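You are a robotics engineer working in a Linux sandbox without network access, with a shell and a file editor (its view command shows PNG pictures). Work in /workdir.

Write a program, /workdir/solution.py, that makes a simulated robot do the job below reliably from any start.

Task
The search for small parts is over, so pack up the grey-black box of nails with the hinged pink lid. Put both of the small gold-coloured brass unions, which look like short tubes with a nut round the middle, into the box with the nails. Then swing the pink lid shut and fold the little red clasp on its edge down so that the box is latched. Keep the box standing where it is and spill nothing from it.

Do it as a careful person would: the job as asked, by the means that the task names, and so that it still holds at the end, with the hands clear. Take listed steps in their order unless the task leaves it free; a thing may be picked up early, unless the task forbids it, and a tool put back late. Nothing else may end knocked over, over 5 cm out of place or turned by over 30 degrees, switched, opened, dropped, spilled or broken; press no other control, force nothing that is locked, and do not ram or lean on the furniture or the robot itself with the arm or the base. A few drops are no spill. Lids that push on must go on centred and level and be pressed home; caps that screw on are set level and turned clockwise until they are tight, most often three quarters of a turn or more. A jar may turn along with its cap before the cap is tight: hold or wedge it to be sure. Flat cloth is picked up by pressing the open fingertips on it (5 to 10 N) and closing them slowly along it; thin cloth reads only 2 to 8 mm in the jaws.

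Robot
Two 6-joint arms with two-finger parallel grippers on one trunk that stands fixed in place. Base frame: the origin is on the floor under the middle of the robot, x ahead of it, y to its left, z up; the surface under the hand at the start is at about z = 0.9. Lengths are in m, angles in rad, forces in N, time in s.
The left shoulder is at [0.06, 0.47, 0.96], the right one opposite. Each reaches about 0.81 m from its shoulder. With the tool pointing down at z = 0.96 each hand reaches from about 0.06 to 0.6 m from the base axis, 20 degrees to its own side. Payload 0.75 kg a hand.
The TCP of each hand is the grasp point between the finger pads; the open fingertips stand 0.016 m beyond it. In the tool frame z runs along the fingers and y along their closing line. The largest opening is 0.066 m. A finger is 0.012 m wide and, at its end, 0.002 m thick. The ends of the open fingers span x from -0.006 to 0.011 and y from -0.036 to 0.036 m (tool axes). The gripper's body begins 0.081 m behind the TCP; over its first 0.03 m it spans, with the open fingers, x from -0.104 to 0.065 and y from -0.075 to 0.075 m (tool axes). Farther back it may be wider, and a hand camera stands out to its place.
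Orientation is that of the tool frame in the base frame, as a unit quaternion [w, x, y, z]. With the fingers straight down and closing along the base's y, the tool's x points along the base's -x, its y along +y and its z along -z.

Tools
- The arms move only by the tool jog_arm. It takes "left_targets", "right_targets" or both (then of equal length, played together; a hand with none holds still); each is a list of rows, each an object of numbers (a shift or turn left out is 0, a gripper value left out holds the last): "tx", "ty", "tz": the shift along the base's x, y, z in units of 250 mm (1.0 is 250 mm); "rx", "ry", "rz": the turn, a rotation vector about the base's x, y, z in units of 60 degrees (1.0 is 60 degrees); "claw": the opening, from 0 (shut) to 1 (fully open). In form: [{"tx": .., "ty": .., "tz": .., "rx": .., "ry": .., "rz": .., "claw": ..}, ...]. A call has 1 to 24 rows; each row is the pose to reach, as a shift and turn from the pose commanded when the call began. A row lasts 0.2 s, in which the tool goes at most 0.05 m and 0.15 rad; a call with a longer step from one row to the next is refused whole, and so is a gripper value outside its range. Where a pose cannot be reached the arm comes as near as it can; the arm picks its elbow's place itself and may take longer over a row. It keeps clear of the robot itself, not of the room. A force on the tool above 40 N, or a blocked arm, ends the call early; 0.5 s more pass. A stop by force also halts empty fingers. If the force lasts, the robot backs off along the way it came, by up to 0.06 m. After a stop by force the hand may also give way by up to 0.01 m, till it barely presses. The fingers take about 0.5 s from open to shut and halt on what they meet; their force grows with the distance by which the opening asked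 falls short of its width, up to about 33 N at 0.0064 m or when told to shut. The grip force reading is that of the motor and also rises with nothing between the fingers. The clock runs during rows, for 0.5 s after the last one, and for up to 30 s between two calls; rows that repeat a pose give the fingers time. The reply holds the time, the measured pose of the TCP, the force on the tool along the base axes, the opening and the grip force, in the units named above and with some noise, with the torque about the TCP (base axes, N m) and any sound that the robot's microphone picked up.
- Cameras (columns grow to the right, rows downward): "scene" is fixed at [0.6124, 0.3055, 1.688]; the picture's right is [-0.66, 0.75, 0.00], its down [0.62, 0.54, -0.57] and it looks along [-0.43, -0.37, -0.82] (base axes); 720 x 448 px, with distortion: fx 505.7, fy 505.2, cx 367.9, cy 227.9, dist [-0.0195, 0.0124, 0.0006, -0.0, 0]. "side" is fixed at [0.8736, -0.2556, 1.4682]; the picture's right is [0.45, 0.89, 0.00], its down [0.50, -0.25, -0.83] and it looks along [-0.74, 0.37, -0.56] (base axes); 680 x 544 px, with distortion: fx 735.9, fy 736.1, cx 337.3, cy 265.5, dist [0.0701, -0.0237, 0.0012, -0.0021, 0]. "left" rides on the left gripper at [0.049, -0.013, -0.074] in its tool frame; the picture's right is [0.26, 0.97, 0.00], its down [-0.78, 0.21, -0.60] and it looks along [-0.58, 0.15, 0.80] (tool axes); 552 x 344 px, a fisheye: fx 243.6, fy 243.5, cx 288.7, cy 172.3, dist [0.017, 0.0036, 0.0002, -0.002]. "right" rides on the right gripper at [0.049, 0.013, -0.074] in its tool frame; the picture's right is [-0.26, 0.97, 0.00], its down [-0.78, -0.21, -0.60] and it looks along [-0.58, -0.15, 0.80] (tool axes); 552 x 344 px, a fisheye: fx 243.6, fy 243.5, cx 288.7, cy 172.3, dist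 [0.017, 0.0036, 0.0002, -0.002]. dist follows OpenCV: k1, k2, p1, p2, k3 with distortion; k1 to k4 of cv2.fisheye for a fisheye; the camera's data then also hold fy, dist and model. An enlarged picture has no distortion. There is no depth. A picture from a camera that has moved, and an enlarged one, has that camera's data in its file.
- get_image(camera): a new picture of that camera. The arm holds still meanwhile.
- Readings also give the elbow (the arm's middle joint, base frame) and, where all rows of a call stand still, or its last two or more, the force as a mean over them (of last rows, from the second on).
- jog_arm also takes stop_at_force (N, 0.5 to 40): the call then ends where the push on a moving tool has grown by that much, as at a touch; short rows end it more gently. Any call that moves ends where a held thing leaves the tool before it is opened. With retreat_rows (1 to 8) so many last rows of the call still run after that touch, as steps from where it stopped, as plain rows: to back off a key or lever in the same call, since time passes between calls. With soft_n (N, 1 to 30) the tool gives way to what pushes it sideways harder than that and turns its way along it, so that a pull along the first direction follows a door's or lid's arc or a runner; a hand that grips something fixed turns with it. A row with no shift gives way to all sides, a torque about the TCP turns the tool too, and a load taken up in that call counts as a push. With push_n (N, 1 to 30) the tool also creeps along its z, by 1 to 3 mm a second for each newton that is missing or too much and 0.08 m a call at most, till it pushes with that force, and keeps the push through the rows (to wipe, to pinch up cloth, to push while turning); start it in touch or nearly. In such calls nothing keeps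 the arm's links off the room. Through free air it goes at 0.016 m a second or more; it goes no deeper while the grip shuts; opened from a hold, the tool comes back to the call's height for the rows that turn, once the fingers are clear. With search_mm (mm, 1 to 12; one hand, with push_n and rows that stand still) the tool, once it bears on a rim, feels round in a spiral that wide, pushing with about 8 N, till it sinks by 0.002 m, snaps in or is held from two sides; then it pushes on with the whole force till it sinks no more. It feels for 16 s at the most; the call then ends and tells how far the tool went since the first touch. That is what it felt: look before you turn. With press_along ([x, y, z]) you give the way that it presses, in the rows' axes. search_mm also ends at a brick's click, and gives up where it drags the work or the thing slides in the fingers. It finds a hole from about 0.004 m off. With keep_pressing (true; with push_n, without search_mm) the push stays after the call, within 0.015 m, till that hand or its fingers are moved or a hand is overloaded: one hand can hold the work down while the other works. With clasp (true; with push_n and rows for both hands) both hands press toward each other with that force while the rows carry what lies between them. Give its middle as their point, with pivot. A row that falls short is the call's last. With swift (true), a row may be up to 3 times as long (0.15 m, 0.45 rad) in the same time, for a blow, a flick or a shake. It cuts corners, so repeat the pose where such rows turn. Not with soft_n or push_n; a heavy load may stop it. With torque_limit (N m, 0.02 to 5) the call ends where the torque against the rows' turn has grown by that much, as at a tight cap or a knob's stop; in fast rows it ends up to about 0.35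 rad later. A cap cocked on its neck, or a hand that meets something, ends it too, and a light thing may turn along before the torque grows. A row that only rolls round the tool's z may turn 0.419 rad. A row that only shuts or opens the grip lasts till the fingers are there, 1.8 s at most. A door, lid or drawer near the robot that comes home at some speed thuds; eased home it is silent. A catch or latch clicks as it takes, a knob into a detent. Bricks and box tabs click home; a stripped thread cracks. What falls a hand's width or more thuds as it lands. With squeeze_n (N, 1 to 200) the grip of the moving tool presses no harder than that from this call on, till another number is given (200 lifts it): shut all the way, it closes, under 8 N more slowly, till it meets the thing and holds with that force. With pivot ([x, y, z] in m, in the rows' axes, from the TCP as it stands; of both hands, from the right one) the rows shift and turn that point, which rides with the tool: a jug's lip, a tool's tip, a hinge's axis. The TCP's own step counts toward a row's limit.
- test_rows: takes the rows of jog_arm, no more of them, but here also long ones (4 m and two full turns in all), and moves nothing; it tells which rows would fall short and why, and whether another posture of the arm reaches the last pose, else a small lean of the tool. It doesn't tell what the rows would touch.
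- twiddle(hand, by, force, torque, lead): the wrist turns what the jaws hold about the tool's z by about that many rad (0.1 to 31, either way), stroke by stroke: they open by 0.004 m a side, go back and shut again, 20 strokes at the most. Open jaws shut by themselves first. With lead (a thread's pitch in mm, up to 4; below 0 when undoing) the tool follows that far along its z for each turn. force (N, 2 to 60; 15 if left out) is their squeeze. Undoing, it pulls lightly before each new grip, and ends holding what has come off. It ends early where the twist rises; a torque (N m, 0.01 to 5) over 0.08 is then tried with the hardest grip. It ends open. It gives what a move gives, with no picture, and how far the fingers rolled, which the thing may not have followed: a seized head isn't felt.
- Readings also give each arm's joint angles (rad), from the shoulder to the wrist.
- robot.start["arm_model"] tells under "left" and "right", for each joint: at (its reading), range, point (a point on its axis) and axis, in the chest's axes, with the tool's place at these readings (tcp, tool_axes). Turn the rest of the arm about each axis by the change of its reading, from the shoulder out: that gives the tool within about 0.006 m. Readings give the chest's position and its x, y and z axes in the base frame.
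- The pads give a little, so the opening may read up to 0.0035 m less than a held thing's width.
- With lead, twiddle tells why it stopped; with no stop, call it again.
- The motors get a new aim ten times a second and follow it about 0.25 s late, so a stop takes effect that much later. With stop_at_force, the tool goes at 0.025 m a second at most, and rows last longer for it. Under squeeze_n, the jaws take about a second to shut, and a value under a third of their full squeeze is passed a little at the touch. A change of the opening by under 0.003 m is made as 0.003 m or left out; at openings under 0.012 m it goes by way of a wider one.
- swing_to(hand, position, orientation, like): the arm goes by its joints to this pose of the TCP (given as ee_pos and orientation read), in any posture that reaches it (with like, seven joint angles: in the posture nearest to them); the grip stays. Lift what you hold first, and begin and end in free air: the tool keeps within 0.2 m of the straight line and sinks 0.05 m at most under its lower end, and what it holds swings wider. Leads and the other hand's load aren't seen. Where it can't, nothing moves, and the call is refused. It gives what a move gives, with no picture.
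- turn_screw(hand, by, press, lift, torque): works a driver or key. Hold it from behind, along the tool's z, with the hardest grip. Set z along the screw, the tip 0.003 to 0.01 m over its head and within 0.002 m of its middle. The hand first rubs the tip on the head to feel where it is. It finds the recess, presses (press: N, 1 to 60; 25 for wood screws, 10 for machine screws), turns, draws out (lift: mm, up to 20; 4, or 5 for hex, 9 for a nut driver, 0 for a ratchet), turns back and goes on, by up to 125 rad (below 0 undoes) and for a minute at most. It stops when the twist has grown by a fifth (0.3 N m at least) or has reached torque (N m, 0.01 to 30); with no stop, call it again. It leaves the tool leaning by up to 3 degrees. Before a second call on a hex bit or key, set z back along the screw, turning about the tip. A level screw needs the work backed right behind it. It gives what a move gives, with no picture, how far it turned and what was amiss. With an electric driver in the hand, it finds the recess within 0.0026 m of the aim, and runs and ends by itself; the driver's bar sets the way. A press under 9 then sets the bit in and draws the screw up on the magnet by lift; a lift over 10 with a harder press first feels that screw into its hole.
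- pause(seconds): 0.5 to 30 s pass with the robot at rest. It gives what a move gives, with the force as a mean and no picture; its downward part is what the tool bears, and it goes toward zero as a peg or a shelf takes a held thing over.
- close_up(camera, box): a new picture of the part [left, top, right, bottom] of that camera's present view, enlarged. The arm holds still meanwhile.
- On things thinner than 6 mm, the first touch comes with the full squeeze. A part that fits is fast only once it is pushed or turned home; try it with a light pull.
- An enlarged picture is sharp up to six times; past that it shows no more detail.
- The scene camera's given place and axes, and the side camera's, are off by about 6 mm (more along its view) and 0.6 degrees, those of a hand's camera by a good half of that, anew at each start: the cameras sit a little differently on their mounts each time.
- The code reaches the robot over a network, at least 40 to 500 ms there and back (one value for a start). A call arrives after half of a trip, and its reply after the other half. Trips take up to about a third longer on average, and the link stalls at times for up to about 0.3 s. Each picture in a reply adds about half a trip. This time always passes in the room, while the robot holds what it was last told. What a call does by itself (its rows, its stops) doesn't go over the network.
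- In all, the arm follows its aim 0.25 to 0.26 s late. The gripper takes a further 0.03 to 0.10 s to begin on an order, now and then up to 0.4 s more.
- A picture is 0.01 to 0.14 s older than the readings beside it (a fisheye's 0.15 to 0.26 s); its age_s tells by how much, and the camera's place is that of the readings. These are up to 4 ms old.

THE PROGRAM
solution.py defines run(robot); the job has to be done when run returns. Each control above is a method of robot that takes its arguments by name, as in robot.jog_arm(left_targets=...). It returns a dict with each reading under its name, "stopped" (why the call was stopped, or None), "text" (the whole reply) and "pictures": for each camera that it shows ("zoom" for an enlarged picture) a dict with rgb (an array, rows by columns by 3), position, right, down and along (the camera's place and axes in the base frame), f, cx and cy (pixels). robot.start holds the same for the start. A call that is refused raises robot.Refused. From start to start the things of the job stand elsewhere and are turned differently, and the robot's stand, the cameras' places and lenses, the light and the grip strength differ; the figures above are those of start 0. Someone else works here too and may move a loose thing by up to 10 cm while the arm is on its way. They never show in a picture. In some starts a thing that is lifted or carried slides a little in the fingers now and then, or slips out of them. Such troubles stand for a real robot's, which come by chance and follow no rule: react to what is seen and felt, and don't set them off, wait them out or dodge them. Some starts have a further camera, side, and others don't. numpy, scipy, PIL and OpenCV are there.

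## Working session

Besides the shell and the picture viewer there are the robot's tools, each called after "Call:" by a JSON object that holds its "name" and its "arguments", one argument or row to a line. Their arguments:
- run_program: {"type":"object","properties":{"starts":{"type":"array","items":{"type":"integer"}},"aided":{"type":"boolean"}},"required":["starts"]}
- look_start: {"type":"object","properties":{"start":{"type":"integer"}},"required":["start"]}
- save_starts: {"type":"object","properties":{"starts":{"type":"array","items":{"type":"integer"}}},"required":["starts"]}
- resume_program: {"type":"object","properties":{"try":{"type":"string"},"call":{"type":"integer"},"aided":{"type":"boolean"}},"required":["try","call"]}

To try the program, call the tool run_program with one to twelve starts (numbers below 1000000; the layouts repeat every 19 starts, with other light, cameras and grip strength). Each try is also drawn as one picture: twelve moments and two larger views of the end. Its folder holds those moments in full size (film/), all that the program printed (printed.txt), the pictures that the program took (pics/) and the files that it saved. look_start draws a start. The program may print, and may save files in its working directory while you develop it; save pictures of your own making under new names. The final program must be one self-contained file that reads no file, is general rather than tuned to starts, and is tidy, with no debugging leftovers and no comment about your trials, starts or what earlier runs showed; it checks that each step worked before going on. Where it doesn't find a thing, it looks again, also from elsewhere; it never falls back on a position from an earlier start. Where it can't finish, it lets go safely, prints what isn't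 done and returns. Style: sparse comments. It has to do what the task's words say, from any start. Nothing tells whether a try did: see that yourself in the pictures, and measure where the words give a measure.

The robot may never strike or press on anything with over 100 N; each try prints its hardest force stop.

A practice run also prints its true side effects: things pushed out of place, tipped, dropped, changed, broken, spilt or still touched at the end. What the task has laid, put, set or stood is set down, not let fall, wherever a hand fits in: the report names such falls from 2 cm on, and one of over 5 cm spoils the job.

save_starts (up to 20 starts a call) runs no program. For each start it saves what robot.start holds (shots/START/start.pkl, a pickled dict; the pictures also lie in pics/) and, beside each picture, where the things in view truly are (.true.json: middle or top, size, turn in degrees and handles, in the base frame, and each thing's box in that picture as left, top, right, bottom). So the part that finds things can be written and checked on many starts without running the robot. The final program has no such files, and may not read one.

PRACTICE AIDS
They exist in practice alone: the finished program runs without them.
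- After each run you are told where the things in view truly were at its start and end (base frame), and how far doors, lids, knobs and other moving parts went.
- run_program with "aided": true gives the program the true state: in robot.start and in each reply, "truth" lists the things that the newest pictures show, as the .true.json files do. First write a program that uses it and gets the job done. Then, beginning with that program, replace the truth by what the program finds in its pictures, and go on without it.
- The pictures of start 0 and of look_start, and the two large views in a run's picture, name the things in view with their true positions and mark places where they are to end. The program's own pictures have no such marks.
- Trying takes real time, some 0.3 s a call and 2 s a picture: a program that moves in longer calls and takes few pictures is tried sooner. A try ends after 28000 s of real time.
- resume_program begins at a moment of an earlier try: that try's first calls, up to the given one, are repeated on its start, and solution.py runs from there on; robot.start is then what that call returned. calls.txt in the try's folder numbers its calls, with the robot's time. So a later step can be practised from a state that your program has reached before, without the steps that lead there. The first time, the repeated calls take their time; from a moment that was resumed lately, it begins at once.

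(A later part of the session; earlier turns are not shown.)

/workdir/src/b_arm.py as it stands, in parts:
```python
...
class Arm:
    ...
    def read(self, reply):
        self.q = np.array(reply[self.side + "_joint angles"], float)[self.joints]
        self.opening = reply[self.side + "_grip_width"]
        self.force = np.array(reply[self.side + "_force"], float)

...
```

Call:
{"name": "run_program", "arguments": {
  "starts": [1018,1019,1023],
  "aided": true
}}

```text
start 1018: the program ran to its end; ended at 452 s after 225 calls; force stops 0; side effects: none; picture: runs/073_start1018/film.png
truly, at the start (base frame, m): brass union middle [0.414, 0.192, 0.906], turned 29.0 degrees; nail box middle [0.359, -0.03, 0.917], turned -90.0 degrees; brass union middle [0.285, -0.256, 0.906], turned -83.0 degrees; nail box lid middle [0.454, -0.03, 0.935], turned to 166.0 degrees (shut 0.0, open 166.0); nail box clasp middle [0.507, -0.03, 0.953], turned to 60.0 degrees (shut 0.0, open 60.0); rusty nail middle [0.357, -0.095, 0.913], turned 116.0 degrees; rusty nail middle [0.343, -0.096, 0.91], turned -120.0 degrees; rusty nail middle [0.364, -0.092, 0.913], turned -69.0 degrees; rusty nail middle [0.341, -0.094, 0.906], turned 91.0 degrees; rusty nail middle [0.332, -0.093, 0.906], turned -87.0 degrees; rusty nail middle [0.375, -0.095, 0.912], turned 96.0 degrees; rusty nail middle [0.355, -0.086, 0.909], turned 67.0 degrees; rusty nail middle [0.339, 0.034, 0.914], turned -65.0 degrees; rusty nail middle [0.361, -0.091, 0.91], turned -104.0 degrees; rusty nail middle [0.337, -0.079, 0.91], turned -128.0 degrees; rusty nail middle [0.383, -0.096, 0.913], turned -130.0 degrees
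truly, at the end (base frame, m): nail box middle [0.364, -0.029, 0.917], turned -91.0 degrees; brass union middle [0.337, -0.102, 0.914], turned -168.0 degrees; nail box lid middle [0.365, -0.029, 0.946], turned to -0.0 degrees (shut 0.0, open 166.0); nail box clasp middle [0.317, -0.028, 0.933], turned to -0.0 degrees (shut 0.0, open 60.0); vice jaw middle [0.234, -0.65, 0.97], slid to 0.0 (shut 0.0, open 0.08); vice screw bar middle [0.16, -0.65, 0.946], turned to 0.0 degrees (shut 0.0, open 200.0); rusty nail middle [0.347, -0.093, 0.91], turned -109.0 degrees; rusty nail middle [0.346, -0.092, 0.906], turned 91.0 degrees; rusty nail middle [0.378, -0.096, 0.912], turned 100.0 degrees; rusty nail middle [0.337, -0.093, 0.906], turned -88.0 degrees; rusty nail middle [0.371, -0.09, 0.912], turned 99.0 degrees; rusty nail middle [0.365, -0.091, 0.906], turned 93.0 degrees; rusty nail middle [0.39, -0.098, 0.911], turned -120.0 degrees; rusty nail middle [0.356, -0.09, 0.906], turned -87.0 degrees; rusty nail middle [0.365, -0.089, 0.909], turned -103.0 degrees; rusty nail middle [0.374, -0.089, 0.912], turned -81.0 degrees
truly, parts that move: nail box lid turns from 0 (shut) to 166 (open) degrees: 166 at the start, -0 to 166 on the way, -0 at the end; nail box clasp turns from 0 (shut) to 60 (open) degrees: 60 at the start, -0 to 60 on the way, -0 at the end; vice jaw slides from 0 (shut) to 80 (open) mm: 0 at the start, 0 to 0 on the way, 0 at the end; vice screw bar turns from 0 (shut) to 200 (open) degrees: 0 at the start, 0 to 0 on the way, 0 at the end; counting scale tare button slides from 0 (shut) to 2 (open) mm: -0 at the start, -0 to -0 on the way, -0 at the end
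[27] touch_down True l err [ 0.3 -0.2 -2.3] F [-0.2 -1.3 11.7] tilt 0
[40] lead_lid True ([33.4], [([0.359, -0.028, 0.917], -89.0)], [([-72, 427, 219], 178), ([-74, -228, 6], 97)])
[45] touch_down True l err [ 2.2 -1.9  0.9] F [ 6.1 -4.1 10.2] tilt 26
[47] let_go l w0.0127 at [102.2  50.9   4.3] tilt 26 [([104, 58, 11], 107), ([-74, -228, 6], 97)] -> [([102, 55, 6], 101), ([-74, -228, 6], 97)]
[58] lead_lid True ([166.0], [([0.359, -0.025, 0.917], -89.0)], [([102, 52, 6], 101), ([-74, -231, 6], 97)])
=== tucked
[75] touch_down True r err [ 0.1 -1.4 -1.3] F [ 3.8  1.1 18.6] tilt 0
[88] let_go r w0.0115 at [-21.7 -69.8  12.7] tilt 0 [([-18, -72, 18], 8)] -> [([-19, -75, 17], 8)]
   N 89 [-19,3,10] t12>15 dy5
[91] count_inside [array([-21.7, -73.7,  18. ])]
   N 101 [21,-2,16] t12>13 dy-5
[143] lead_lid True ([35.0], [([0.36, -0.027, 0.917], -90.0)], [([-20, -74, 17], 7)])
   N 144 [15,59,16] t1>6 dy-5
[153] touch_down True r err [ 1.4  1.1 -0.9] F [11.5  7.7 10. ] tilt 36
[156] pick_behind_box  ([34.5], [([0.36, -0.027, 0.917], -90.0)], [([106, 19, 55], 90), ([-20, -75, 17], 7)])
[167] lead_lid True ([166.0], [([0.36, -0.028, 0.917], -90.0)], [([-78, -371, 223], 179), ([-21, -75, 17], 7)])
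   N 170 [-19,3,10] t12>25 dy6 [7,6,15] t13>31 dy3
   N 180 [16,-65,12] t5>130 dy3
   N 181 [16,-65,12] t5>143 dy2
   N 182 [-17,-3,13] t6>9 dy6
[182] let_go r w0.0127 at [-18.6 -34.1  19.4] tilt 21 [([-19, -36, 23], 18), ([-26, -73, 15], 13)] -> [([-26, -34, 14], 10), ([-26, -73, 15], 14)]
   N 183 [-5,-3,12] t4>3 dy5 [-19,3,10] t12>24 dy6
[185] count_inside [array([-27.1, -34. ,  18. ]), array([-30.2, -70.8,  18. ])]
   N 186 [16,-65,12] t5>4 dy-1 [16,-65,12] t5>143 dy1
[196] lead_lid True ([19.2], [([0.361, -0.03, 0.917], -91.0)], [([-27, -33, 14], 9), ([-27, -72, 15], 12)])
   >> 197 ['heard: thud']
   N 203 [16,-65,12] t5>4 dy0 [16,-65,12] t5>144 dy0
   >> 217 ['heard: click']
[224] clasp_angle 0
   N 225 [16,-65,12] t5>5 dy0 [16,-65,12] t5>143 dy-1
Both unions are in the box, and the box is shut and latched.

start 1019: the program ran to its end; ended at 492 s after 250 calls; force stops 0; side effects: none; picture: runs/073_start1019/film.png
truly, at the start (base frame, m): brass union middle [0.276, 0.006, 0.906], turned 150.0 degrees; nail box middle [0.359, -0.08, 0.917], turned -90.0 degrees; brass union middle [0.407, -0.321, 0.906], turned 112.0 degrees; nail box lid middle [0.454, -0.08, 0.935], turned to 166.0 degrees (shut 0.0, open 166.0); nail box clasp middle [0.507, -0.08, 0.953], turned to 60.0 degrees (shut 0.0, open 60.0); rusty nail middle [0.357, -0.145, 0.913], turned 116.0 degrees; rusty nail middle [0.343, -0.146, 0.91], turned -120.0 degrees; rusty nail middle [0.337, -0.129, 0.91], turned -128.0 degrees; rusty nail middle [0.364, -0.142, 0.913], turned -69.0 degrees; rusty nail middle [0.332, -0.143, 0.906], turned -87.0 degrees; rusty nail middle [0.341, -0.144, 0.906], turned 91.0 degrees; rusty nail middle [0.355, -0.136, 0.909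], turned 67.0 degrees; rusty nail middle [0.361, -0.141, 0.91], turned -104.0 degrees; rusty nail middle [0.375, -0.145, 0.912], turned 96.0 degrees; rusty nail middle [0.352, -0.14, 0.906], turned -84.0 degrees; rusty nail middle [0.347, -0.136, 0.906], turned -82.0 degrees
truly, at the end (base frame, m): nail box middle [0.361, -0.081, 0.917], turned -92.0 degrees; brass union middle [0.333, -0.15, 0.915], turned 5.0 degrees; nail box lid middle [0.362, -0.081, 0.946], turned to -0.0 degrees (shut 0.0, open 166.0); nail box clasp middle [0.314, -0.079, 0.933], turned to -0.0 degrees (shut 0.0, open 60.0); rusty nail middle [0.357, -0.146, 0.912], turned 116.0 degrees; rusty nail middle [0.343, -0.147, 0.909], turned -121.0 degrees; rusty nail middle [0.364, -0.142, 0.912], turned -69.0 degrees; vice jaw middle [0.235, -0.7, 0.97], slid to 0.0 (shut 0.0, open 0.08); rusty nail middle [0.359, -0.141, 0.909], turned -110.0 degrees; rusty nail middle [0.356, -0.136, 0.909], turned 69.0 degrees; rusty nail middle [0.352, -0.141, 0.906], turned -86.0 degrees; rusty nail middle [0.348, -0.136, 0.906], turned -84.0 degrees; rusty nail middle [0.34, -0.128, 0.91], turned -143.0 degrees; vice screw bar middle [0.16, -0.7, 0.946], turned to 0.0 degrees (shut 0.0, open 200.0); counting scale tare button middle [0.584, -0.255, 0.919], slid to -0.0 (shut 0.0, open 0.002); steel parts dish middle [0.65, -0.42, 0.921], turned -90.0 degrees
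truly, parts that move: nail box lid turns from 0 (shut) to 166 (open) degrees: 166 at the start, -0 to 166 on the way, -0 at the end; nail box clasp turns from 0 (shut) to 60 (open) degrees: 60 at the start, -0 to 60 on the way, -0 at the end; vice jaw slides from 0 (shut) to 80 (open) mm: 0 at the start, 0 to 0 on the way, 0 at the end; counting scale tare button slides from 0 (shut) to 2 (open) mm: -0 at the start, -0 to -0 on the way, -0 at the end; vice screw bar turns from 0 (shut) to 200 (open) degrees: 0 at the start, 0 to 0 on the way, 0 at the end
[29] touch_down True l err [ 0.3  1.  -1.7] F [ 1.5 -5.6 11.8] tilt 10
[42] lead_lid True ([32.6], [([0.36, -0.076, 0.917], -88.0)], [([-84, 478, 223], 0), ([47, -245, 6], 112)])
[49] touch_down True l err [ 1.9 -0.4  1.6] F [-1.6  2.3 10.3] tilt 35
[51] let_go l w0.0131 at [117.4  66.5   4.4] tilt 36 [([117, 66, 11], 100), ([47, -245, 6], 112)] -> [([117, 67, 6], 100), ([47, -245, 6], 112)]
[62] lead_lid True ([166.0], [([0.357, -0.072, 0.917], -88.0)], [([120, 63, 6], 100), ([50, -249, 6], 112)])
=== tucked
[81] touch_down True r err [ 1.4  0.3 -3.1] F [ 5.2  3.1 11.5] tilt 5
[94] let_go r w0.0128 at [-21.8 -69.7  12.2] tilt 0 [([-18, -72, 20], 4)] -> [([-24, -72, 15], 5)]
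   N 95 [-19,3,10] t12>15 dy5
[97] count_inside [array([-25.9, -68.5,  18. ])]
[159] lead_lid True ([31.6], [([0.357, -0.077, 0.917], -90.0)], [([-26, -71, 15], 4)])
   N 163 [15,59,16] t1>6 dy-5
[175] touch_down True r err [ 1.9  2.8 -1.9] F [15.9  9.  14.7] tilt 30
[177] pick_behind_box  ([32.8], [([0.357, -0.077, 0.917], -90.0)], [([124, 39, 53], 98), ([-26, -71, 15], 4)])
[188] lead_lid True ([166.0], [([0.356, -0.079, 0.917], -90.0)], [([-80, -315, 222], 0), ([-26, -71, 15], 4)])
   N 191 [-19,3,10] t12>24 dy6
[203] let_go r w0.0128 at [-20.3 -35.6  17.2] tilt 15 [([-20, -37, 20], 11), ([-26, -71, 15], 4)] -> [([-26, -36, 13], 172), ([-26, -71, 15], 5)]
[206] count_inside [array([-28.5, -35.7,  18. ]), array([-27.2, -68.9,  18. ])]
[219] lead_lid True ([16.6], [([0.357, -0.083, 0.917], -92.0)], [([-27, -35, 13], 171), ([-28, -69, 15], 4)])
   >> 220 ['heard: thud']
   N 227 [-9,-2,9] t3>2 dy5
   N 234 [-19,3,10] t12>26 dy5
   >> 242 ['heard: click']
[249] clasp_angle 0
Both unions are in the box, and the box is shut and latched.

start 1023: the program ran to its end; ended at 477 s after 236 calls; force stops 0; side effects: none; picture: runs/073_start1023/film.png
truly, at the start (base frame, m): brass union middle [0.445, 0.083, 0.906], turned -166.0 degrees; nail box middle [0.409, -0.08, 0.917], turned -90.0 degrees; brass union middle [0.453, -0.233, 0.906], turned -126.0 degrees; nail box lid middle [0.504, -0.08, 0.935], turned to 166.0 degrees (shut 0.0, open 166.0); nail box clasp middle [0.557, -0.08, 0.953], turned to 60.0 degrees (shut 0.0, open 60.0); rusty nail middle [0.382, -0.143, 0.906], turned -87.0 degrees; rusty nail middle [0.393, -0.146, 0.91], turned -120.0 degrees; rusty nail middle [0.387, -0.129, 0.91], turned -128.0 degrees; rusty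 nail middle [0.391, -0.144, 0.906], turned 91.0 degrees; rusty nail middle [0.407, -0.145, 0.913], turned 116.0 degrees; rusty nail middle [0.405, -0.136, 0.909], turned 67.0 degrees; rusty nail middle [0.397, -0.136, 0.906], turned -82.0 degrees; rusty nail middle [0.414, -0.142, 0.913], turned -69.0 degrees; rusty nail middle [0.402, -0.14, 0.906], turned -84.0 degrees; rusty nail middle [0.411, -0.141, 0.91], turned -104.0 degrees; rusty nail middle [0.411, -0.142, 0.906], turned 95.0 degrees
truly, at the end (base frame, m): brass union middle [0.387, -0.125, 0.914], turned 162.0 degrees; nail box middle [0.41, -0.09, 0.917], turned -94.0 degrees; nail box lid middle [0.411, -0.09, 0.946], turned to -0.0 degrees (shut 0.0, open 166.0); nail box clasp middle [0.364, -0.087, 0.933], turned to -0.0 degrees (shut 0.0, open 60.0); vice jaw middle [0.285, -0.7, 0.97], slid to 0.0 (shut 0.0, open 0.08); rusty nail middle [0.405, -0.158, 0.912], turned 115.0 degrees; rusty nail middle [0.38, -0.154, 0.906], turned -91.0 degrees; rusty nail middle [0.389, -0.153, 0.909], turned -125.0 degrees; rusty nail middle [0.389, -0.151, 0.906], turned 87.0 degrees; rusty nail middle [0.42, -0.157, 0.912], turned 95.0 degrees; vice screw bar middle [0.21, -0.7, 0.946], turned to 0.0 degrees (shut 0.0, open 200.0); rusty nail middle [0.412, -0.152, 0.912], turned -73.0 degrees; rusty nail middle [0.409, -0.152, 0.906], turned 90.0 degrees; rusty nail middle [0.4, -0.15, 0.906], turned -88.0 degrees; rusty nail middle [0.403, -0.145, 0.909], turned 68.0 degrees; rusty nail middle [0.407, -0.15, 0.909], turned -111.0 degrees
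truly, parts that move: nail box lid turns from 0 (shut) to 166 (open) degrees: 166 at the start, -0 to 166 on the way, -0 at the end; nail box clasp turns from 0 (shut) to 60 (open) degrees: 60 at the start, -0 to 60 on the way, -0 at the end; vice jaw slides from 0 (shut) to 80 (open) mm: 0 at the start, 0 to 0 on the way, 0 at the end; vice screw bar turns from 0 (shut) to 200 (open) degrees: 0 at the start, 0 to 0 on the way, 0 at the end; counting scale tare button slides from 0 (shut) to 2 (open) mm: -0 at the start, -0 to -0 on the way, -0 at the end
[33] touch_down True r err [-0.1  0.6 -1.4] F [11.9  4.9 15.3] tilt 5
[45] lead_lid True ([33.3], [([0.408, -0.082, 0.917], -91.0)], [([37, 165, 6], 14), ([-132, -316, 218], 0)])
[50] touch_down True r err [-1.6 -1.5  1.6] F [14.3  8.6 12.4] tilt 15
[52] let_go r w0.0112 at [109.  -40.4   2.9] tilt 15 [([37, 165, 6], 14), ([110, -41, 8], 60)] -> [([37, 165, 6], 14), ([107, -39, 6], 60)]
[63] lead_lid True ([166.0], [([0.408, -0.084, 0.917], -91.0)], [([37, 167, 6], 14), ([107, -37, 6], 60)])
   N 67 [-19,3,10] t12>17 dy5
=== tucked
[80] touch_down True l err [ 0.1  1.1 -3. ] F [  5.3 -10.1  12.3] tilt 20
   N 87 [-5,-3,12] t4>4 dy5
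[96] let_go l w0.0124 at [-19.9 -39.7  18. ] tilt 35 [([-19, -38, 24], 160)] -> [([-22, -37, 14], 165)]
[99] count_inside [array([-22., -36.,  18.])]
[146] lead_lid True ([33.9], [([0.406, -0.087, 0.917], -92.0)], [([-22, -36, 14], 165)])
   N 147 [15,59,16] t1>7 dy-5
[157] touch_down True r err [ 0.4 -0.2 -0.8] F [12.7  7.6 13.7] tilt 15
[159] pick_behind_box  ([34.5], [([0.406, -0.087, 0.917], -92.0)], [([-22, -36, 14], 165), ([104, -45, 53], 59)])
[170] lead_lid True ([166.0], [([0.406, -0.089, 0.917], -93.0)], [([-22, -35, 14], 164), ([-129, -310, 224], 179)])
   N 174 [-19,3,10] t12>25 dy9 [-9,-2,9] t3>2 dy5
[185] let_go r w0.0115 at [-21.4 -69.8  15.3] tilt 5 [([-22, -35, 14], 164), ([-23, -69, 21], 179)] -> [([-22, -35, 14], 164), ([-26, -70, 17], 0)]
[188] count_inside [array([-22.9, -70.6,  18. ]), array([-27.1, -35.1,  18. ])]
[203] lead_lid True ([19.7], [([0.406, -0.092, 0.917], -94.0)], [([-23, -35, 14], 162), ([-27, -70, 17], 179)])
   >> 204 ['heard: thud']
   LOOK FAILED l False [(60, 68, 0.1), (96, 136, 1.7)] box [406.7 -86.8 900.9] -2.1
   >> 228 ['heard: click']
[235] clasp_angle 1
Both unions are in the box, and the box is shut and latched.
```

```bash
cd /workdir; cat src/a_core.py src/b_arm.py src/c_job.py > solution.py; cp solution.py dev/sol_074.py; mkdir -p src_bak7; cp src/*.py src_bak7/; awk 'length>120' solution.py; cat > dev/lint.py <<'E'
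import re,ast
s=open('/workdir/solution.py').read(); t=ast.parse(s)
names=set(re.findall(r'def (\w+)',s))|set(re.findall(r'^([A-Z_, ]+) =',s,re.M))
print('unused',{k.strip() for n in names for k in n.split(',') if k.strip() and len(re.findall(r'\b'+k.strip()+r'\b',s))<2})
for f in ast.walk(t):
    if isinstance(f,ast.FunctionDef):
        st={n.id for n in ast.walk(f) if isinstance(n,ast.Name) and isinstance(n.ctx,ast.Store)}|{a.arg for a in f.args.args}
        ld={n.id for n in ast.walk(f) if isinstance(n,ast.Name) and isinstance(n.ctx,ast.Load)}
        if st-ld-{'_','self'}: print(f.name,st-ld-{'_','self'})
print(len(s.split('\n')),'lines', 'VERBOSE' in s, 'truth' in s)
E
python3 dev/lint.py
```

```text
unused {'run'}
locate_box {'layer'}
1280 lines False False
```

Call:
{"name": "run_program", "arguments": {
  "starts": [1024,1025,1026,1027,1028,1029]
}}

```text
start 1024: the program ran to its end; ended at 257 s after 115 calls; force stops 0; side effects: none; picture: runs/074_start1024/film.png
truly, at the start (base frame, m): brass union middle [0.276, 0.191, 0.906], turned 67.0 degrees; nail box middle [0.359, -0.03, 0.917], turned -90.0 degrees; brass union middle [0.381, -0.269, 0.906], turned -112.0 degrees; nail box lid middle [0.454, -0.03, 0.935], turned to 166.0 degrees (shut 0.0, open 166.0); nail box clasp middle [0.507, -0.03, 0.953], turned to 60.0 degrees (shut 0.0, open 60.0); rusty nail middle [0.357, -0.095, 0.913], turned 116.0 degrees; rusty nail middle [0.343, -0.096, 0.91], turned -120.0 degrees; rusty nail middle [0.339, 0.034, 0.914], turned -65.0 degrees; rusty nail middle [0.364, -0.092, 0.913], turned -69.0 degrees; rusty nail middle [0.341, -0.094, 0.906], turned 91.0 degrees; rusty nail middle [0.332, -0.093, 0.906], turned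 -87.0 degrees; rusty nail middle [0.375, -0.095, 0.912], turned 96.0 degrees; rusty nail middle [0.343, 0.025, 0.917], turned -128.0 degrees; rusty nail middle [0.337, -0.079, 0.91], turned -128.0 degrees; rusty nail middle [0.355, -0.086, 0.909], turned 67.0 degrees; rusty nail middle [0.361, -0.091, 0.91], turned -104.0 degrees
truly, at the end (base frame, m): brass union middle [0.336, -0.068, 0.913], turned 167.0 degrees; nail box middle [0.363, -0.031, 0.917], turned -91.0 degrees; brass union middle [0.337, -0.102, 0.915], turned -168.0 degrees; nail box lid middle [0.364, -0.031, 0.946], turned to -0.0 degrees (shut 0.0, open 166.0); nail box clasp middle [0.316, -0.03, 0.933], turned to -0.0 degrees (shut 0.0, open 60.0); vice jaw middle [0.235, -0.65, 0.97], slid to 0.0 (shut 0.0, open 0.08); vice screw bar middle [0.16, -0.65, 0.946], turned to 0.0 degrees (shut 0.0, open 200.0); rusty nail middle [0.36, -0.096, 0.913], turned 115.0 degrees; rusty nail middle [0.346, -0.097, 0.909], turned -120.0 degrees; rusty nail middle [0.334, -0.096, 0.906], turned -89.0 degrees; rusty nail middle [0.345, -0.094, 0.906], turned 90.0 degrees; rusty nail middle [0.378, -0.097, 0.912], turned 95.0 degrees; rusty nail middle [0.367, -0.092, 0.912], turned -68.0 degrees; rusty nail middle [0.387, -0.098, 0.912], turned -126.0 degrees; rusty nail middle [0.359, -0.087, 0.909], turned 70.0 degrees; rusty nail middle [0.364, -0.092, 0.909], turned -105.0 degrees
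truly, parts that move: nail box lid turns from 0 (shut) to 166 (open) degrees: 166 at the start, -0 to 166 on the way, -0 at the end; nail box clasp turns from 0 (shut) to 60 (open) degrees: 60 at the start, -0 to 60 on the way, -0 at the end; vice jaw slides from 0 (shut) to 80 (open) mm: 0 at the start, 0 to 0 on the way, 0 at the end; vice screw bar turns from 0 (shut) to 200 (open) degrees: 0 at the start, 0 to 0 on the way, 0 at the end
Both unions are in the box, and the box is shut and latched.

start 1025: the program ran to its end; ended at 242 s after 130 calls; force stops 0; side effects: none; picture: runs/074_start1025/film.png
truly, at the start (base frame, m): brass union middle [0.543, 0.136, 0.906], turned 24.0 degrees; nail box middle [0.408, -0.08, 0.917], turned -90.0 degrees; brass union middle [0.441, -0.314, 0.906], turned -34.0 degrees; nail box lid middle [0.504, -0.08, 0.935], turned to 166.0 degrees (shut 0.0, open 166.0); nail box clasp middle [0.557, -0.08, 0.953], turned to 60.0 degrees (shut 0.0, open 60.0); rusty nail middle [0.382, -0.143, 0.906], turned -87.0 degrees; rusty nail middle [0.393, -0.146, 0.91], turned -120.0 degrees; rusty nail middle [0.387, -0.129, 0.91], turned -128.0 degrees; rusty nail middle [0.391, -0.144, 0.906], turned 91.0 degrees; rusty nail middle [0.407, -0.145, 0.913], turned 116.0 degrees; rusty nail middle [0.405, -0.136, 0.909], turned 67.0 degrees; rusty nail middle [0.397, -0.136, 0.906], turned -82.0 degrees; rusty nail middle [0.414, -0.142, 0.913], turned -69.0 degrees; rusty nail middle [0.401, -0.141, 0.906], turned -84.0 degrees; rusty nail middle [0.411, -0.141, 0.91], turned -104.0 degrees; rusty nail middle [0.425, -0.145, 0.912], turned 96.0 degrees
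truly, at the end (base frame, m): brass union middle [0.392, -0.117, 0.915], turned -35.0 degrees; nail box middle [0.414, -0.081, 0.917], turned -91.0 degrees; brass union middle [0.386, -0.153, 0.915], turned 10.0 degrees; nail box lid middle [0.415, -0.081, 0.946], turned to -0.0 degrees (shut 0.0, open 166.0); nail box clasp middle [0.367, -0.08, 0.933], turned to -0.0 degrees (shut 0.0, open 60.0); vice jaw middle [0.284, -0.7, 0.97], slid to 0.0 (shut 0.0, open 0.08); vice screw bar middle [0.21, -0.7, 0.946], turned to 0.0 degrees (shut 0.0, open 200.0); counting scale tare button middle [0.634, -0.255, 0.919], slid to -0.0 (shut 0.0, open 0.002); rusty nail middle [0.4, -0.025, 0.917], turned -129.0 degrees
truly, parts that move: nail box lid turns from 0 (shut) to 166 (open) degrees: 166 at the start, -0 to 166 on the way, -0 at the end; nail box clasp turns from 0 (shut) to 60 (open) degrees: 60 at the start, -0 to 60 on the way, -0 at the end; vice jaw slides from 0 (shut) to 80 (open) mm: 0 at the start, 0 to 0 on the way, 0 at the end; vice screw bar turns from 0 (shut) to 200 (open) degrees: 0 at the start, 0 to 0 on the way, 0 at the end; counting scale tare button slides from 0 (shut) to 2 (open) mm: -0 at the start, -0 to -0 on the way, -0 at the end
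Both unions are in the box, and the box is shut and latched.

start 1026: the program ran to its end; ended at 232 s after 113 calls; force stops 0; side effects: none; picture: runs/074_start1026/film.png
truly, at the start (base frame, m): brass union middle [0.422, 0.201, 0.906], turned 118.0 degrees; nail box middle [0.359, -0.03, 0.917], turned -90.0 degrees; brass union middle [0.323, -0.183, 0.906], turned 96.0 degrees; nail box lid middle [0.454, -0.03, 0.935], turned to 166.0 degrees (shut 0.0, open 166.0); nail box clasp middle [0.507, -0.03, 0.953], turned to 60.0 degrees (shut 0.0, open 60.0); rusty nail middle [0.339, 0.034, 0.914], turned -65.0 degrees; rusty nail middle [0.343, 0.025, 0.917], turned -128.0 degrees; rusty nail middle [0.359, 0.033, 0.916], turned 45.0 degrees; rusty nail middle [0.328, 0.032, 0.906], turned -88.0 degrees; rusty nail middle [0.338, 0.03, 0.909], turned -124.0 degrees; rusty nail middle [0.352, 0.029, 0.913], turned 120.0 degrees; rusty nail middle [0.349, 0.029, 0.91], turned 67.0 degrees; rusty nail middle [0.339, 0.03, 0.906], turned 93.0 degrees; rusty nail middle [0.357, -0.095, 0.913], turned 116.0 degrees; rusty nail middle [0.366, 0.027, 0.913], turned -77.0 degrees; rusty nail middle [0.348, 0.027, 0.906], turned -85.0 degrees
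truly, at the end (base frame, m): brass union middle [0.337, -0.066, 0.913], turned 159.0 degrees; nail box middle [0.364, -0.031, 0.917], turned -92.0 degrees; brass union middle [0.336, -0.103, 0.914], turned 2.0 degrees; nail box lid middle [0.365, -0.031, 0.946], turned to -0.0 degrees (shut 0.0, open 166.0); nail box clasp middle [0.317, -0.029, 0.933], turned to -0.0 degrees (shut 0.0, open 60.0); vice jaw middle [0.234, -0.65, 0.97], slid to 0.0 (shut 0.0, open 0.08); vice screw bar middle [0.16, -0.65, 0.946], turned to 0.0 degrees (shut 0.0, open 200.0); rusty nail middle [0.348, -0.099, 0.91], turned -114.0 degrees; rusty nail middle [0.361, -0.096, 0.912], turned 115.0 degrees; rusty nail middle [0.345, -0.094, 0.906], turned 90.0 degrees; rusty nail middle [0.378, -0.097, 0.912], turned 95.0 degrees; rusty nail middle [0.337, -0.095, 0.906], turned -84.0 degrees; rusty nail middle [0.367, -0.092, 0.912], turned -69.0 degrees; rusty nail middle [0.388, -0.098, 0.912], turned -127.0 degrees; rusty nail middle [0.359, -0.088, 0.909], turned 70.0 degrees; rusty nail middle [0.364, -0.092, 0.909], turned -107.0 degrees
truly, parts that move: nail box lid turns from 0 (shut) to 166 (open) degrees: 166 at the start, -0 to 166 on the way, -0 at the end; nail box clasp turns from 0 (shut) to 60 (open) degrees: 60 at the start, -0 to 60 on the way, -0 at the end; vice jaw slides from 0 (shut) to 80 (open) mm: 0 at the start, 0 to 0 on the way, 0 at the end; vice screw bar turns from 0 (shut) to 200 (open) degrees: 0 at the start, 0 to 0 on the way, 0 at the end
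Both unions are in the box, and the box is shut and latched.

start 1027: the program ran to its end; ended at 256 s after 116 calls; force stops 0; side effects: none; picture: runs/074_start1027/film.png
truly, at the start (base frame, m): brass union middle [0.385, 0.223, 0.906], turned -132.0 degrees; nail box middle [0.359, -0.03, 0.917], turned -90.0 degrees; brass union middle [0.351, -0.216, 0.906], turned 177.0 degrees; nail box lid middle [0.454, -0.03, 0.935], turned to 166.0 degrees (shut 0.0, open 166.0); nail box clasp middle [0.507, -0.03, 0.953], turned to 60.0 degrees (shut 0.0, open 60.0); rusty nail middle [0.339, 0.034, 0.914], turned -65.0 degrees; rusty nail middle [0.343, 0.025, 0.917], turned -128.0 degrees; rusty nail middle [0.328, 0.032, 0.906], turned -88.0 degrees; rusty nail middle [0.359, 0.033, 0.916], turned 45.0 degrees; rusty nail middle [0.338, 0.03, 0.909], turned -124.0 degrees; rusty nail middle [0.352, 0.029, 0.913], turned 120.0 degrees; rusty nail middle [0.332, -0.093, 0.906], turned -87.0 degrees; rusty nail middle [0.349, 0.029, 0.91], turned 67.0 degrees; rusty nail middle [0.343, -0.096, 0.91], turned -120.0 degrees; rusty nail middle [0.337, -0.079, 0.91], turned -128.0 degrees; rusty nail middle [0.339, 0.03, 0.906], turned 93.0 degrees
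truly, at the end (base frame, m): brass union middle [0.335, -0.068, 0.913], turned 167.0 degrees; nail box middle [0.362, -0.032, 0.917], turned -92.0 degrees; brass union middle [0.336, -0.102, 0.914], turned -160.0 degrees; nail box lid middle [0.363, -0.032, 0.946], turned to -0.0 degrees (shut 0.0, open 166.0); nail box clasp middle [0.316, -0.031, 0.933], turned to -0.0 degrees (shut 0.0, open 60.0); vice jaw middle [0.234, -0.65, 0.97], slid to 0.0 (shut 0.0, open 0.08); vice screw bar middle [0.16, -0.65, 0.946], turned to 0.0 degrees (shut 0.0, open 200.0); rusty nail middle [0.359, -0.098, 0.912], turned 113.0 degrees; rusty nail middle [0.348, -0.099, 0.91], turned -114.0 degrees; rusty nail middle [0.344, -0.095, 0.906], turned 91.0 degrees; rusty nail middle [0.338, -0.097, 0.906], turned -82.0 degrees; rusty nail middle [0.377, -0.098, 0.912], turned 95.0 degrees; rusty nail middle [0.366, -0.094, 0.912], turned -70.0 degrees; rusty nail middle [0.364, -0.094, 0.906], turned 93.0 degrees; rusty nail middle [0.386, -0.099, 0.912], turned -127.0 degrees; rusty nail middle [0.363, -0.093, 0.909], turned -107.0 degrees
truly, parts that move: nail box lid turns from 0 (shut) to 166 (open) degrees: 166 at the start, -0 to 166 on the way, -0 at the end; nail box clasp turns from 0 (shut) to 60 (open) degrees: 60 at the start, -0 to 60 on the way, -0 at the end; vice jaw slides from 0 (shut) to 80 (open) mm: 0 at the start, 0 to 0 on the way, 0 at the end; vice screw bar turns from 0 (shut) to 200 (open) degrees: 0 at the start, 0 to 0 on the way, 0 at the end
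Both unions are in the box, and the box is shut and latched.

start 1028: the program ran to its end; ended at 242 s after 121 calls; force stops 0; side effects: none; picture: runs/074_start1028/film.png
truly, at the start (base frame, m): brass union middle [0.33, 0.119, 0.906], turned -164.0 degrees; nail box middle [0.359, -0.03, 0.917], turned -90.0 degrees; brass union middle [0.463, -0.224, 0.906], turned -179.0 degrees; nail box lid middle [0.454, -0.03, 0.935], turned to 166.0 degrees (shut 0.0, open 166.0); nail box clasp middle [0.507, -0.03, 0.953], turned to 60.0 degrees (shut 0.0, open 60.0); rusty nail middle [0.343, 0.025, 0.917], turned -128.0 degrees; rusty nail middle [0.339, 0.034, 0.914], turned -65.0 degrees; rusty nail middle [0.359, 0.033, 0.916], turned 45.0 degrees; rusty nail middle [0.338, 0.03, 0.909], turned -124.0 degrees; rusty nail middle [0.328, 0.032, 0.906], turned -88.0 degrees; rusty nail middle [0.352, 0.03, 0.913], turned 120.0 degrees; rusty nail middle [0.349, 0.029, 0.91], turned 67.0 degrees; rusty nail middle [0.339, 0.03, 0.906], turned 93.0 degrees; rusty nail middle [0.366, 0.027, 0.913], turned -77.0 degrees; rusty nail middle [0.348, 0.027, 0.906], turned -85.0 degrees; rusty nail middle [0.358, 0.029, 0.909], turned -106.0 degrees
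truly, at the end (base frame, m): brass union middle [0.341, -0.066, 0.914], turned 174.0 degrees; nail box middle [0.365, -0.031, 0.917], turned -92.0 degrees; brass union middle [0.337, -0.101, 0.915], turned -170.0 degrees; nail box lid middle [0.366, -0.031, 0.946], turned to -0.0 degrees (shut 0.0, open 166.0); nail box clasp middle [0.318, -0.03, 0.933], turned to -0.0 degrees (shut 0.0, open 60.0); vice jaw middle [0.235, -0.65, 0.97], slid to 0.0 (shut 0.0, open 0.08); vice screw bar middle [0.16, -0.65, 0.946], turned to 0.0 degrees (shut 0.0, open 200.0); rusty nail middle [0.361, -0.097, 0.912], turned 114.0 degrees; rusty nail middle [0.347, -0.097, 0.91], turned -121.0 degrees; rusty nail middle [0.346, -0.094, 0.906], turned 89.0 degrees; rusty nail middle [0.378, -0.097, 0.912], turned 95.0 degrees; rusty nail middle [0.336, -0.094, 0.906], turned -89.0 degrees; rusty nail middle [0.365, -0.094, 0.906], turned 93.0 degrees; rusty nail middle [0.368, -0.093, 0.912], turned -70.0 degrees; rusty nail middle [0.389, -0.099, 0.912], turned -125.0 degrees; rusty nail middle [0.365, -0.092, 0.909], turned -107.0 degrees
truly, parts that move: nail box lid turns from 0 (shut) to 166 (open) degrees: 166 at the start, -0 to 166 on the way, -0 at the end; nail box clasp turns from 0 (shut) to 60 (open) degrees: 60 at the start, -0 to 60 on the way, -0 at the end; vice jaw slides from 0 (shut) to 80 (open) mm: 0 at the start, 0 to 0 on the way, 0 at the end; vice screw bar turns from 0 (shut) to 200 (open) degrees: 0 at the start, 0 to 0 on the way, 0 at the end; counting scale tare button slides from 0 (shut) to 2 (open) mm: -0 at the start, -0 to -0 on the way, -0 at the end
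Both unions are in the box, and the box is shut and latched.

start 1029: the program ran to its end; ended at 218 s after 116 calls; force stops 0; side effects: none; picture: runs/074_start1029/film.png
truly, at the start (base frame, m): brass union middle [0.476, 0.153, 0.906], turned 37.0 degrees; nail box middle [0.359, -0.03, 0.917], turned -90.0 degrees; brass union middle [0.324, -0.199, 0.906], turned -114.0 degrees; nail box lid middle [0.454, -0.03, 0.935], turned to 166.0 degrees (shut 0.0, open 166.0); nail box clasp middle [0.507, -0.03, 0.953], turned to 60.0 degrees (shut 0.0, open 60.0); rusty nail middle [0.339, 0.034, 0.914], turned -65.0 degrees; rusty nail middle [0.343, 0.025, 0.917], turned -128.0 degrees; rusty nail middle [0.359, 0.033, 0.916], turned 45.0 degrees; rusty nail middle [0.357, -0.095, 0.913], turned 116.0 degrees; rusty nail middle [0.328, 0.032, 0.906], turned -88.0 degrees; rusty nail middle [0.338, 0.03, 0.909], turned -124.0 degrees; rusty nail middle [0.343, -0.096, 0.91], turned -120.0 degrees; rusty nail middle [0.352, 0.029, 0.913], turned 120.0 degrees; rusty nail middle [0.364, -0.092, 0.913], turned -69.0 degrees; rusty nail middle [0.341, -0.094, 0.906], turned 91.0 degrees; rusty nail middle [0.349, 0.029, 0.91], turned 67.0 degrees
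truly, at the end (base frame, m): brass union middle [0.338, -0.069, 0.914], turned -10.0 degrees; nail box middle [0.362, -0.033, 0.917], turned -91.0 degrees; brass union middle [0.334, -0.105, 0.914], turned -168.0 degrees; nail box lid middle [0.363, -0.033, 0.946], turned to -0.0 degrees (shut 0.0, open 166.0); nail box clasp middle [0.315, -0.032, 0.933], turned to -0.0 degrees (shut 0.0, open 60.0); vice jaw middle [0.234, -0.65, 0.97], slid to 0.0 (shut 0.0, open 0.08); vice screw bar middle [0.16, -0.65, 0.946], turned to 0.0 degrees (shut 0.0, open 200.0); rusty nail middle [0.358, -0.099, 0.912], turned 117.0 degrees; rusty nail middle [0.346, -0.1, 0.909], turned -117.0 degrees; rusty nail middle [0.343, -0.096, 0.906], turned 90.0 degrees; rusty nail middle [0.376, -0.099, 0.912], turned 95.0 degrees; rusty nail middle [0.335, -0.097, 0.906], turned -87.0 degrees; rusty nail middle [0.366, -0.095, 0.913], turned -70.0 degrees; rusty nail middle [0.386, -0.1, 0.913], turned -128.0 degrees; rusty nail middle [0.363, -0.094, 0.91], turned -107.0 degrees; rusty nail middle [0.358, -0.089, 0.909], turned 68.0 degrees
truly, parts that move: nail box lid turns from 0 (shut) to 166 (open) degrees: 166 at the start, -0 to 166 on the way, -0 at the end; nail box clasp turns from 0 (shut) to 60 (open) degrees: 60 at the start, -0 to 60 on the way, -0 at the end; vice jaw slides from 0 (shut) to 80 (open) mm: 0 at the start, 0 to 0 on the way, 0 at the end; vice screw bar turns from 0 (shut) to 200 (open) degrees: 0 at the start, 0 to 0 on the way, 0 at the end
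Both unions are in the box, and the box is shut and latched.
```

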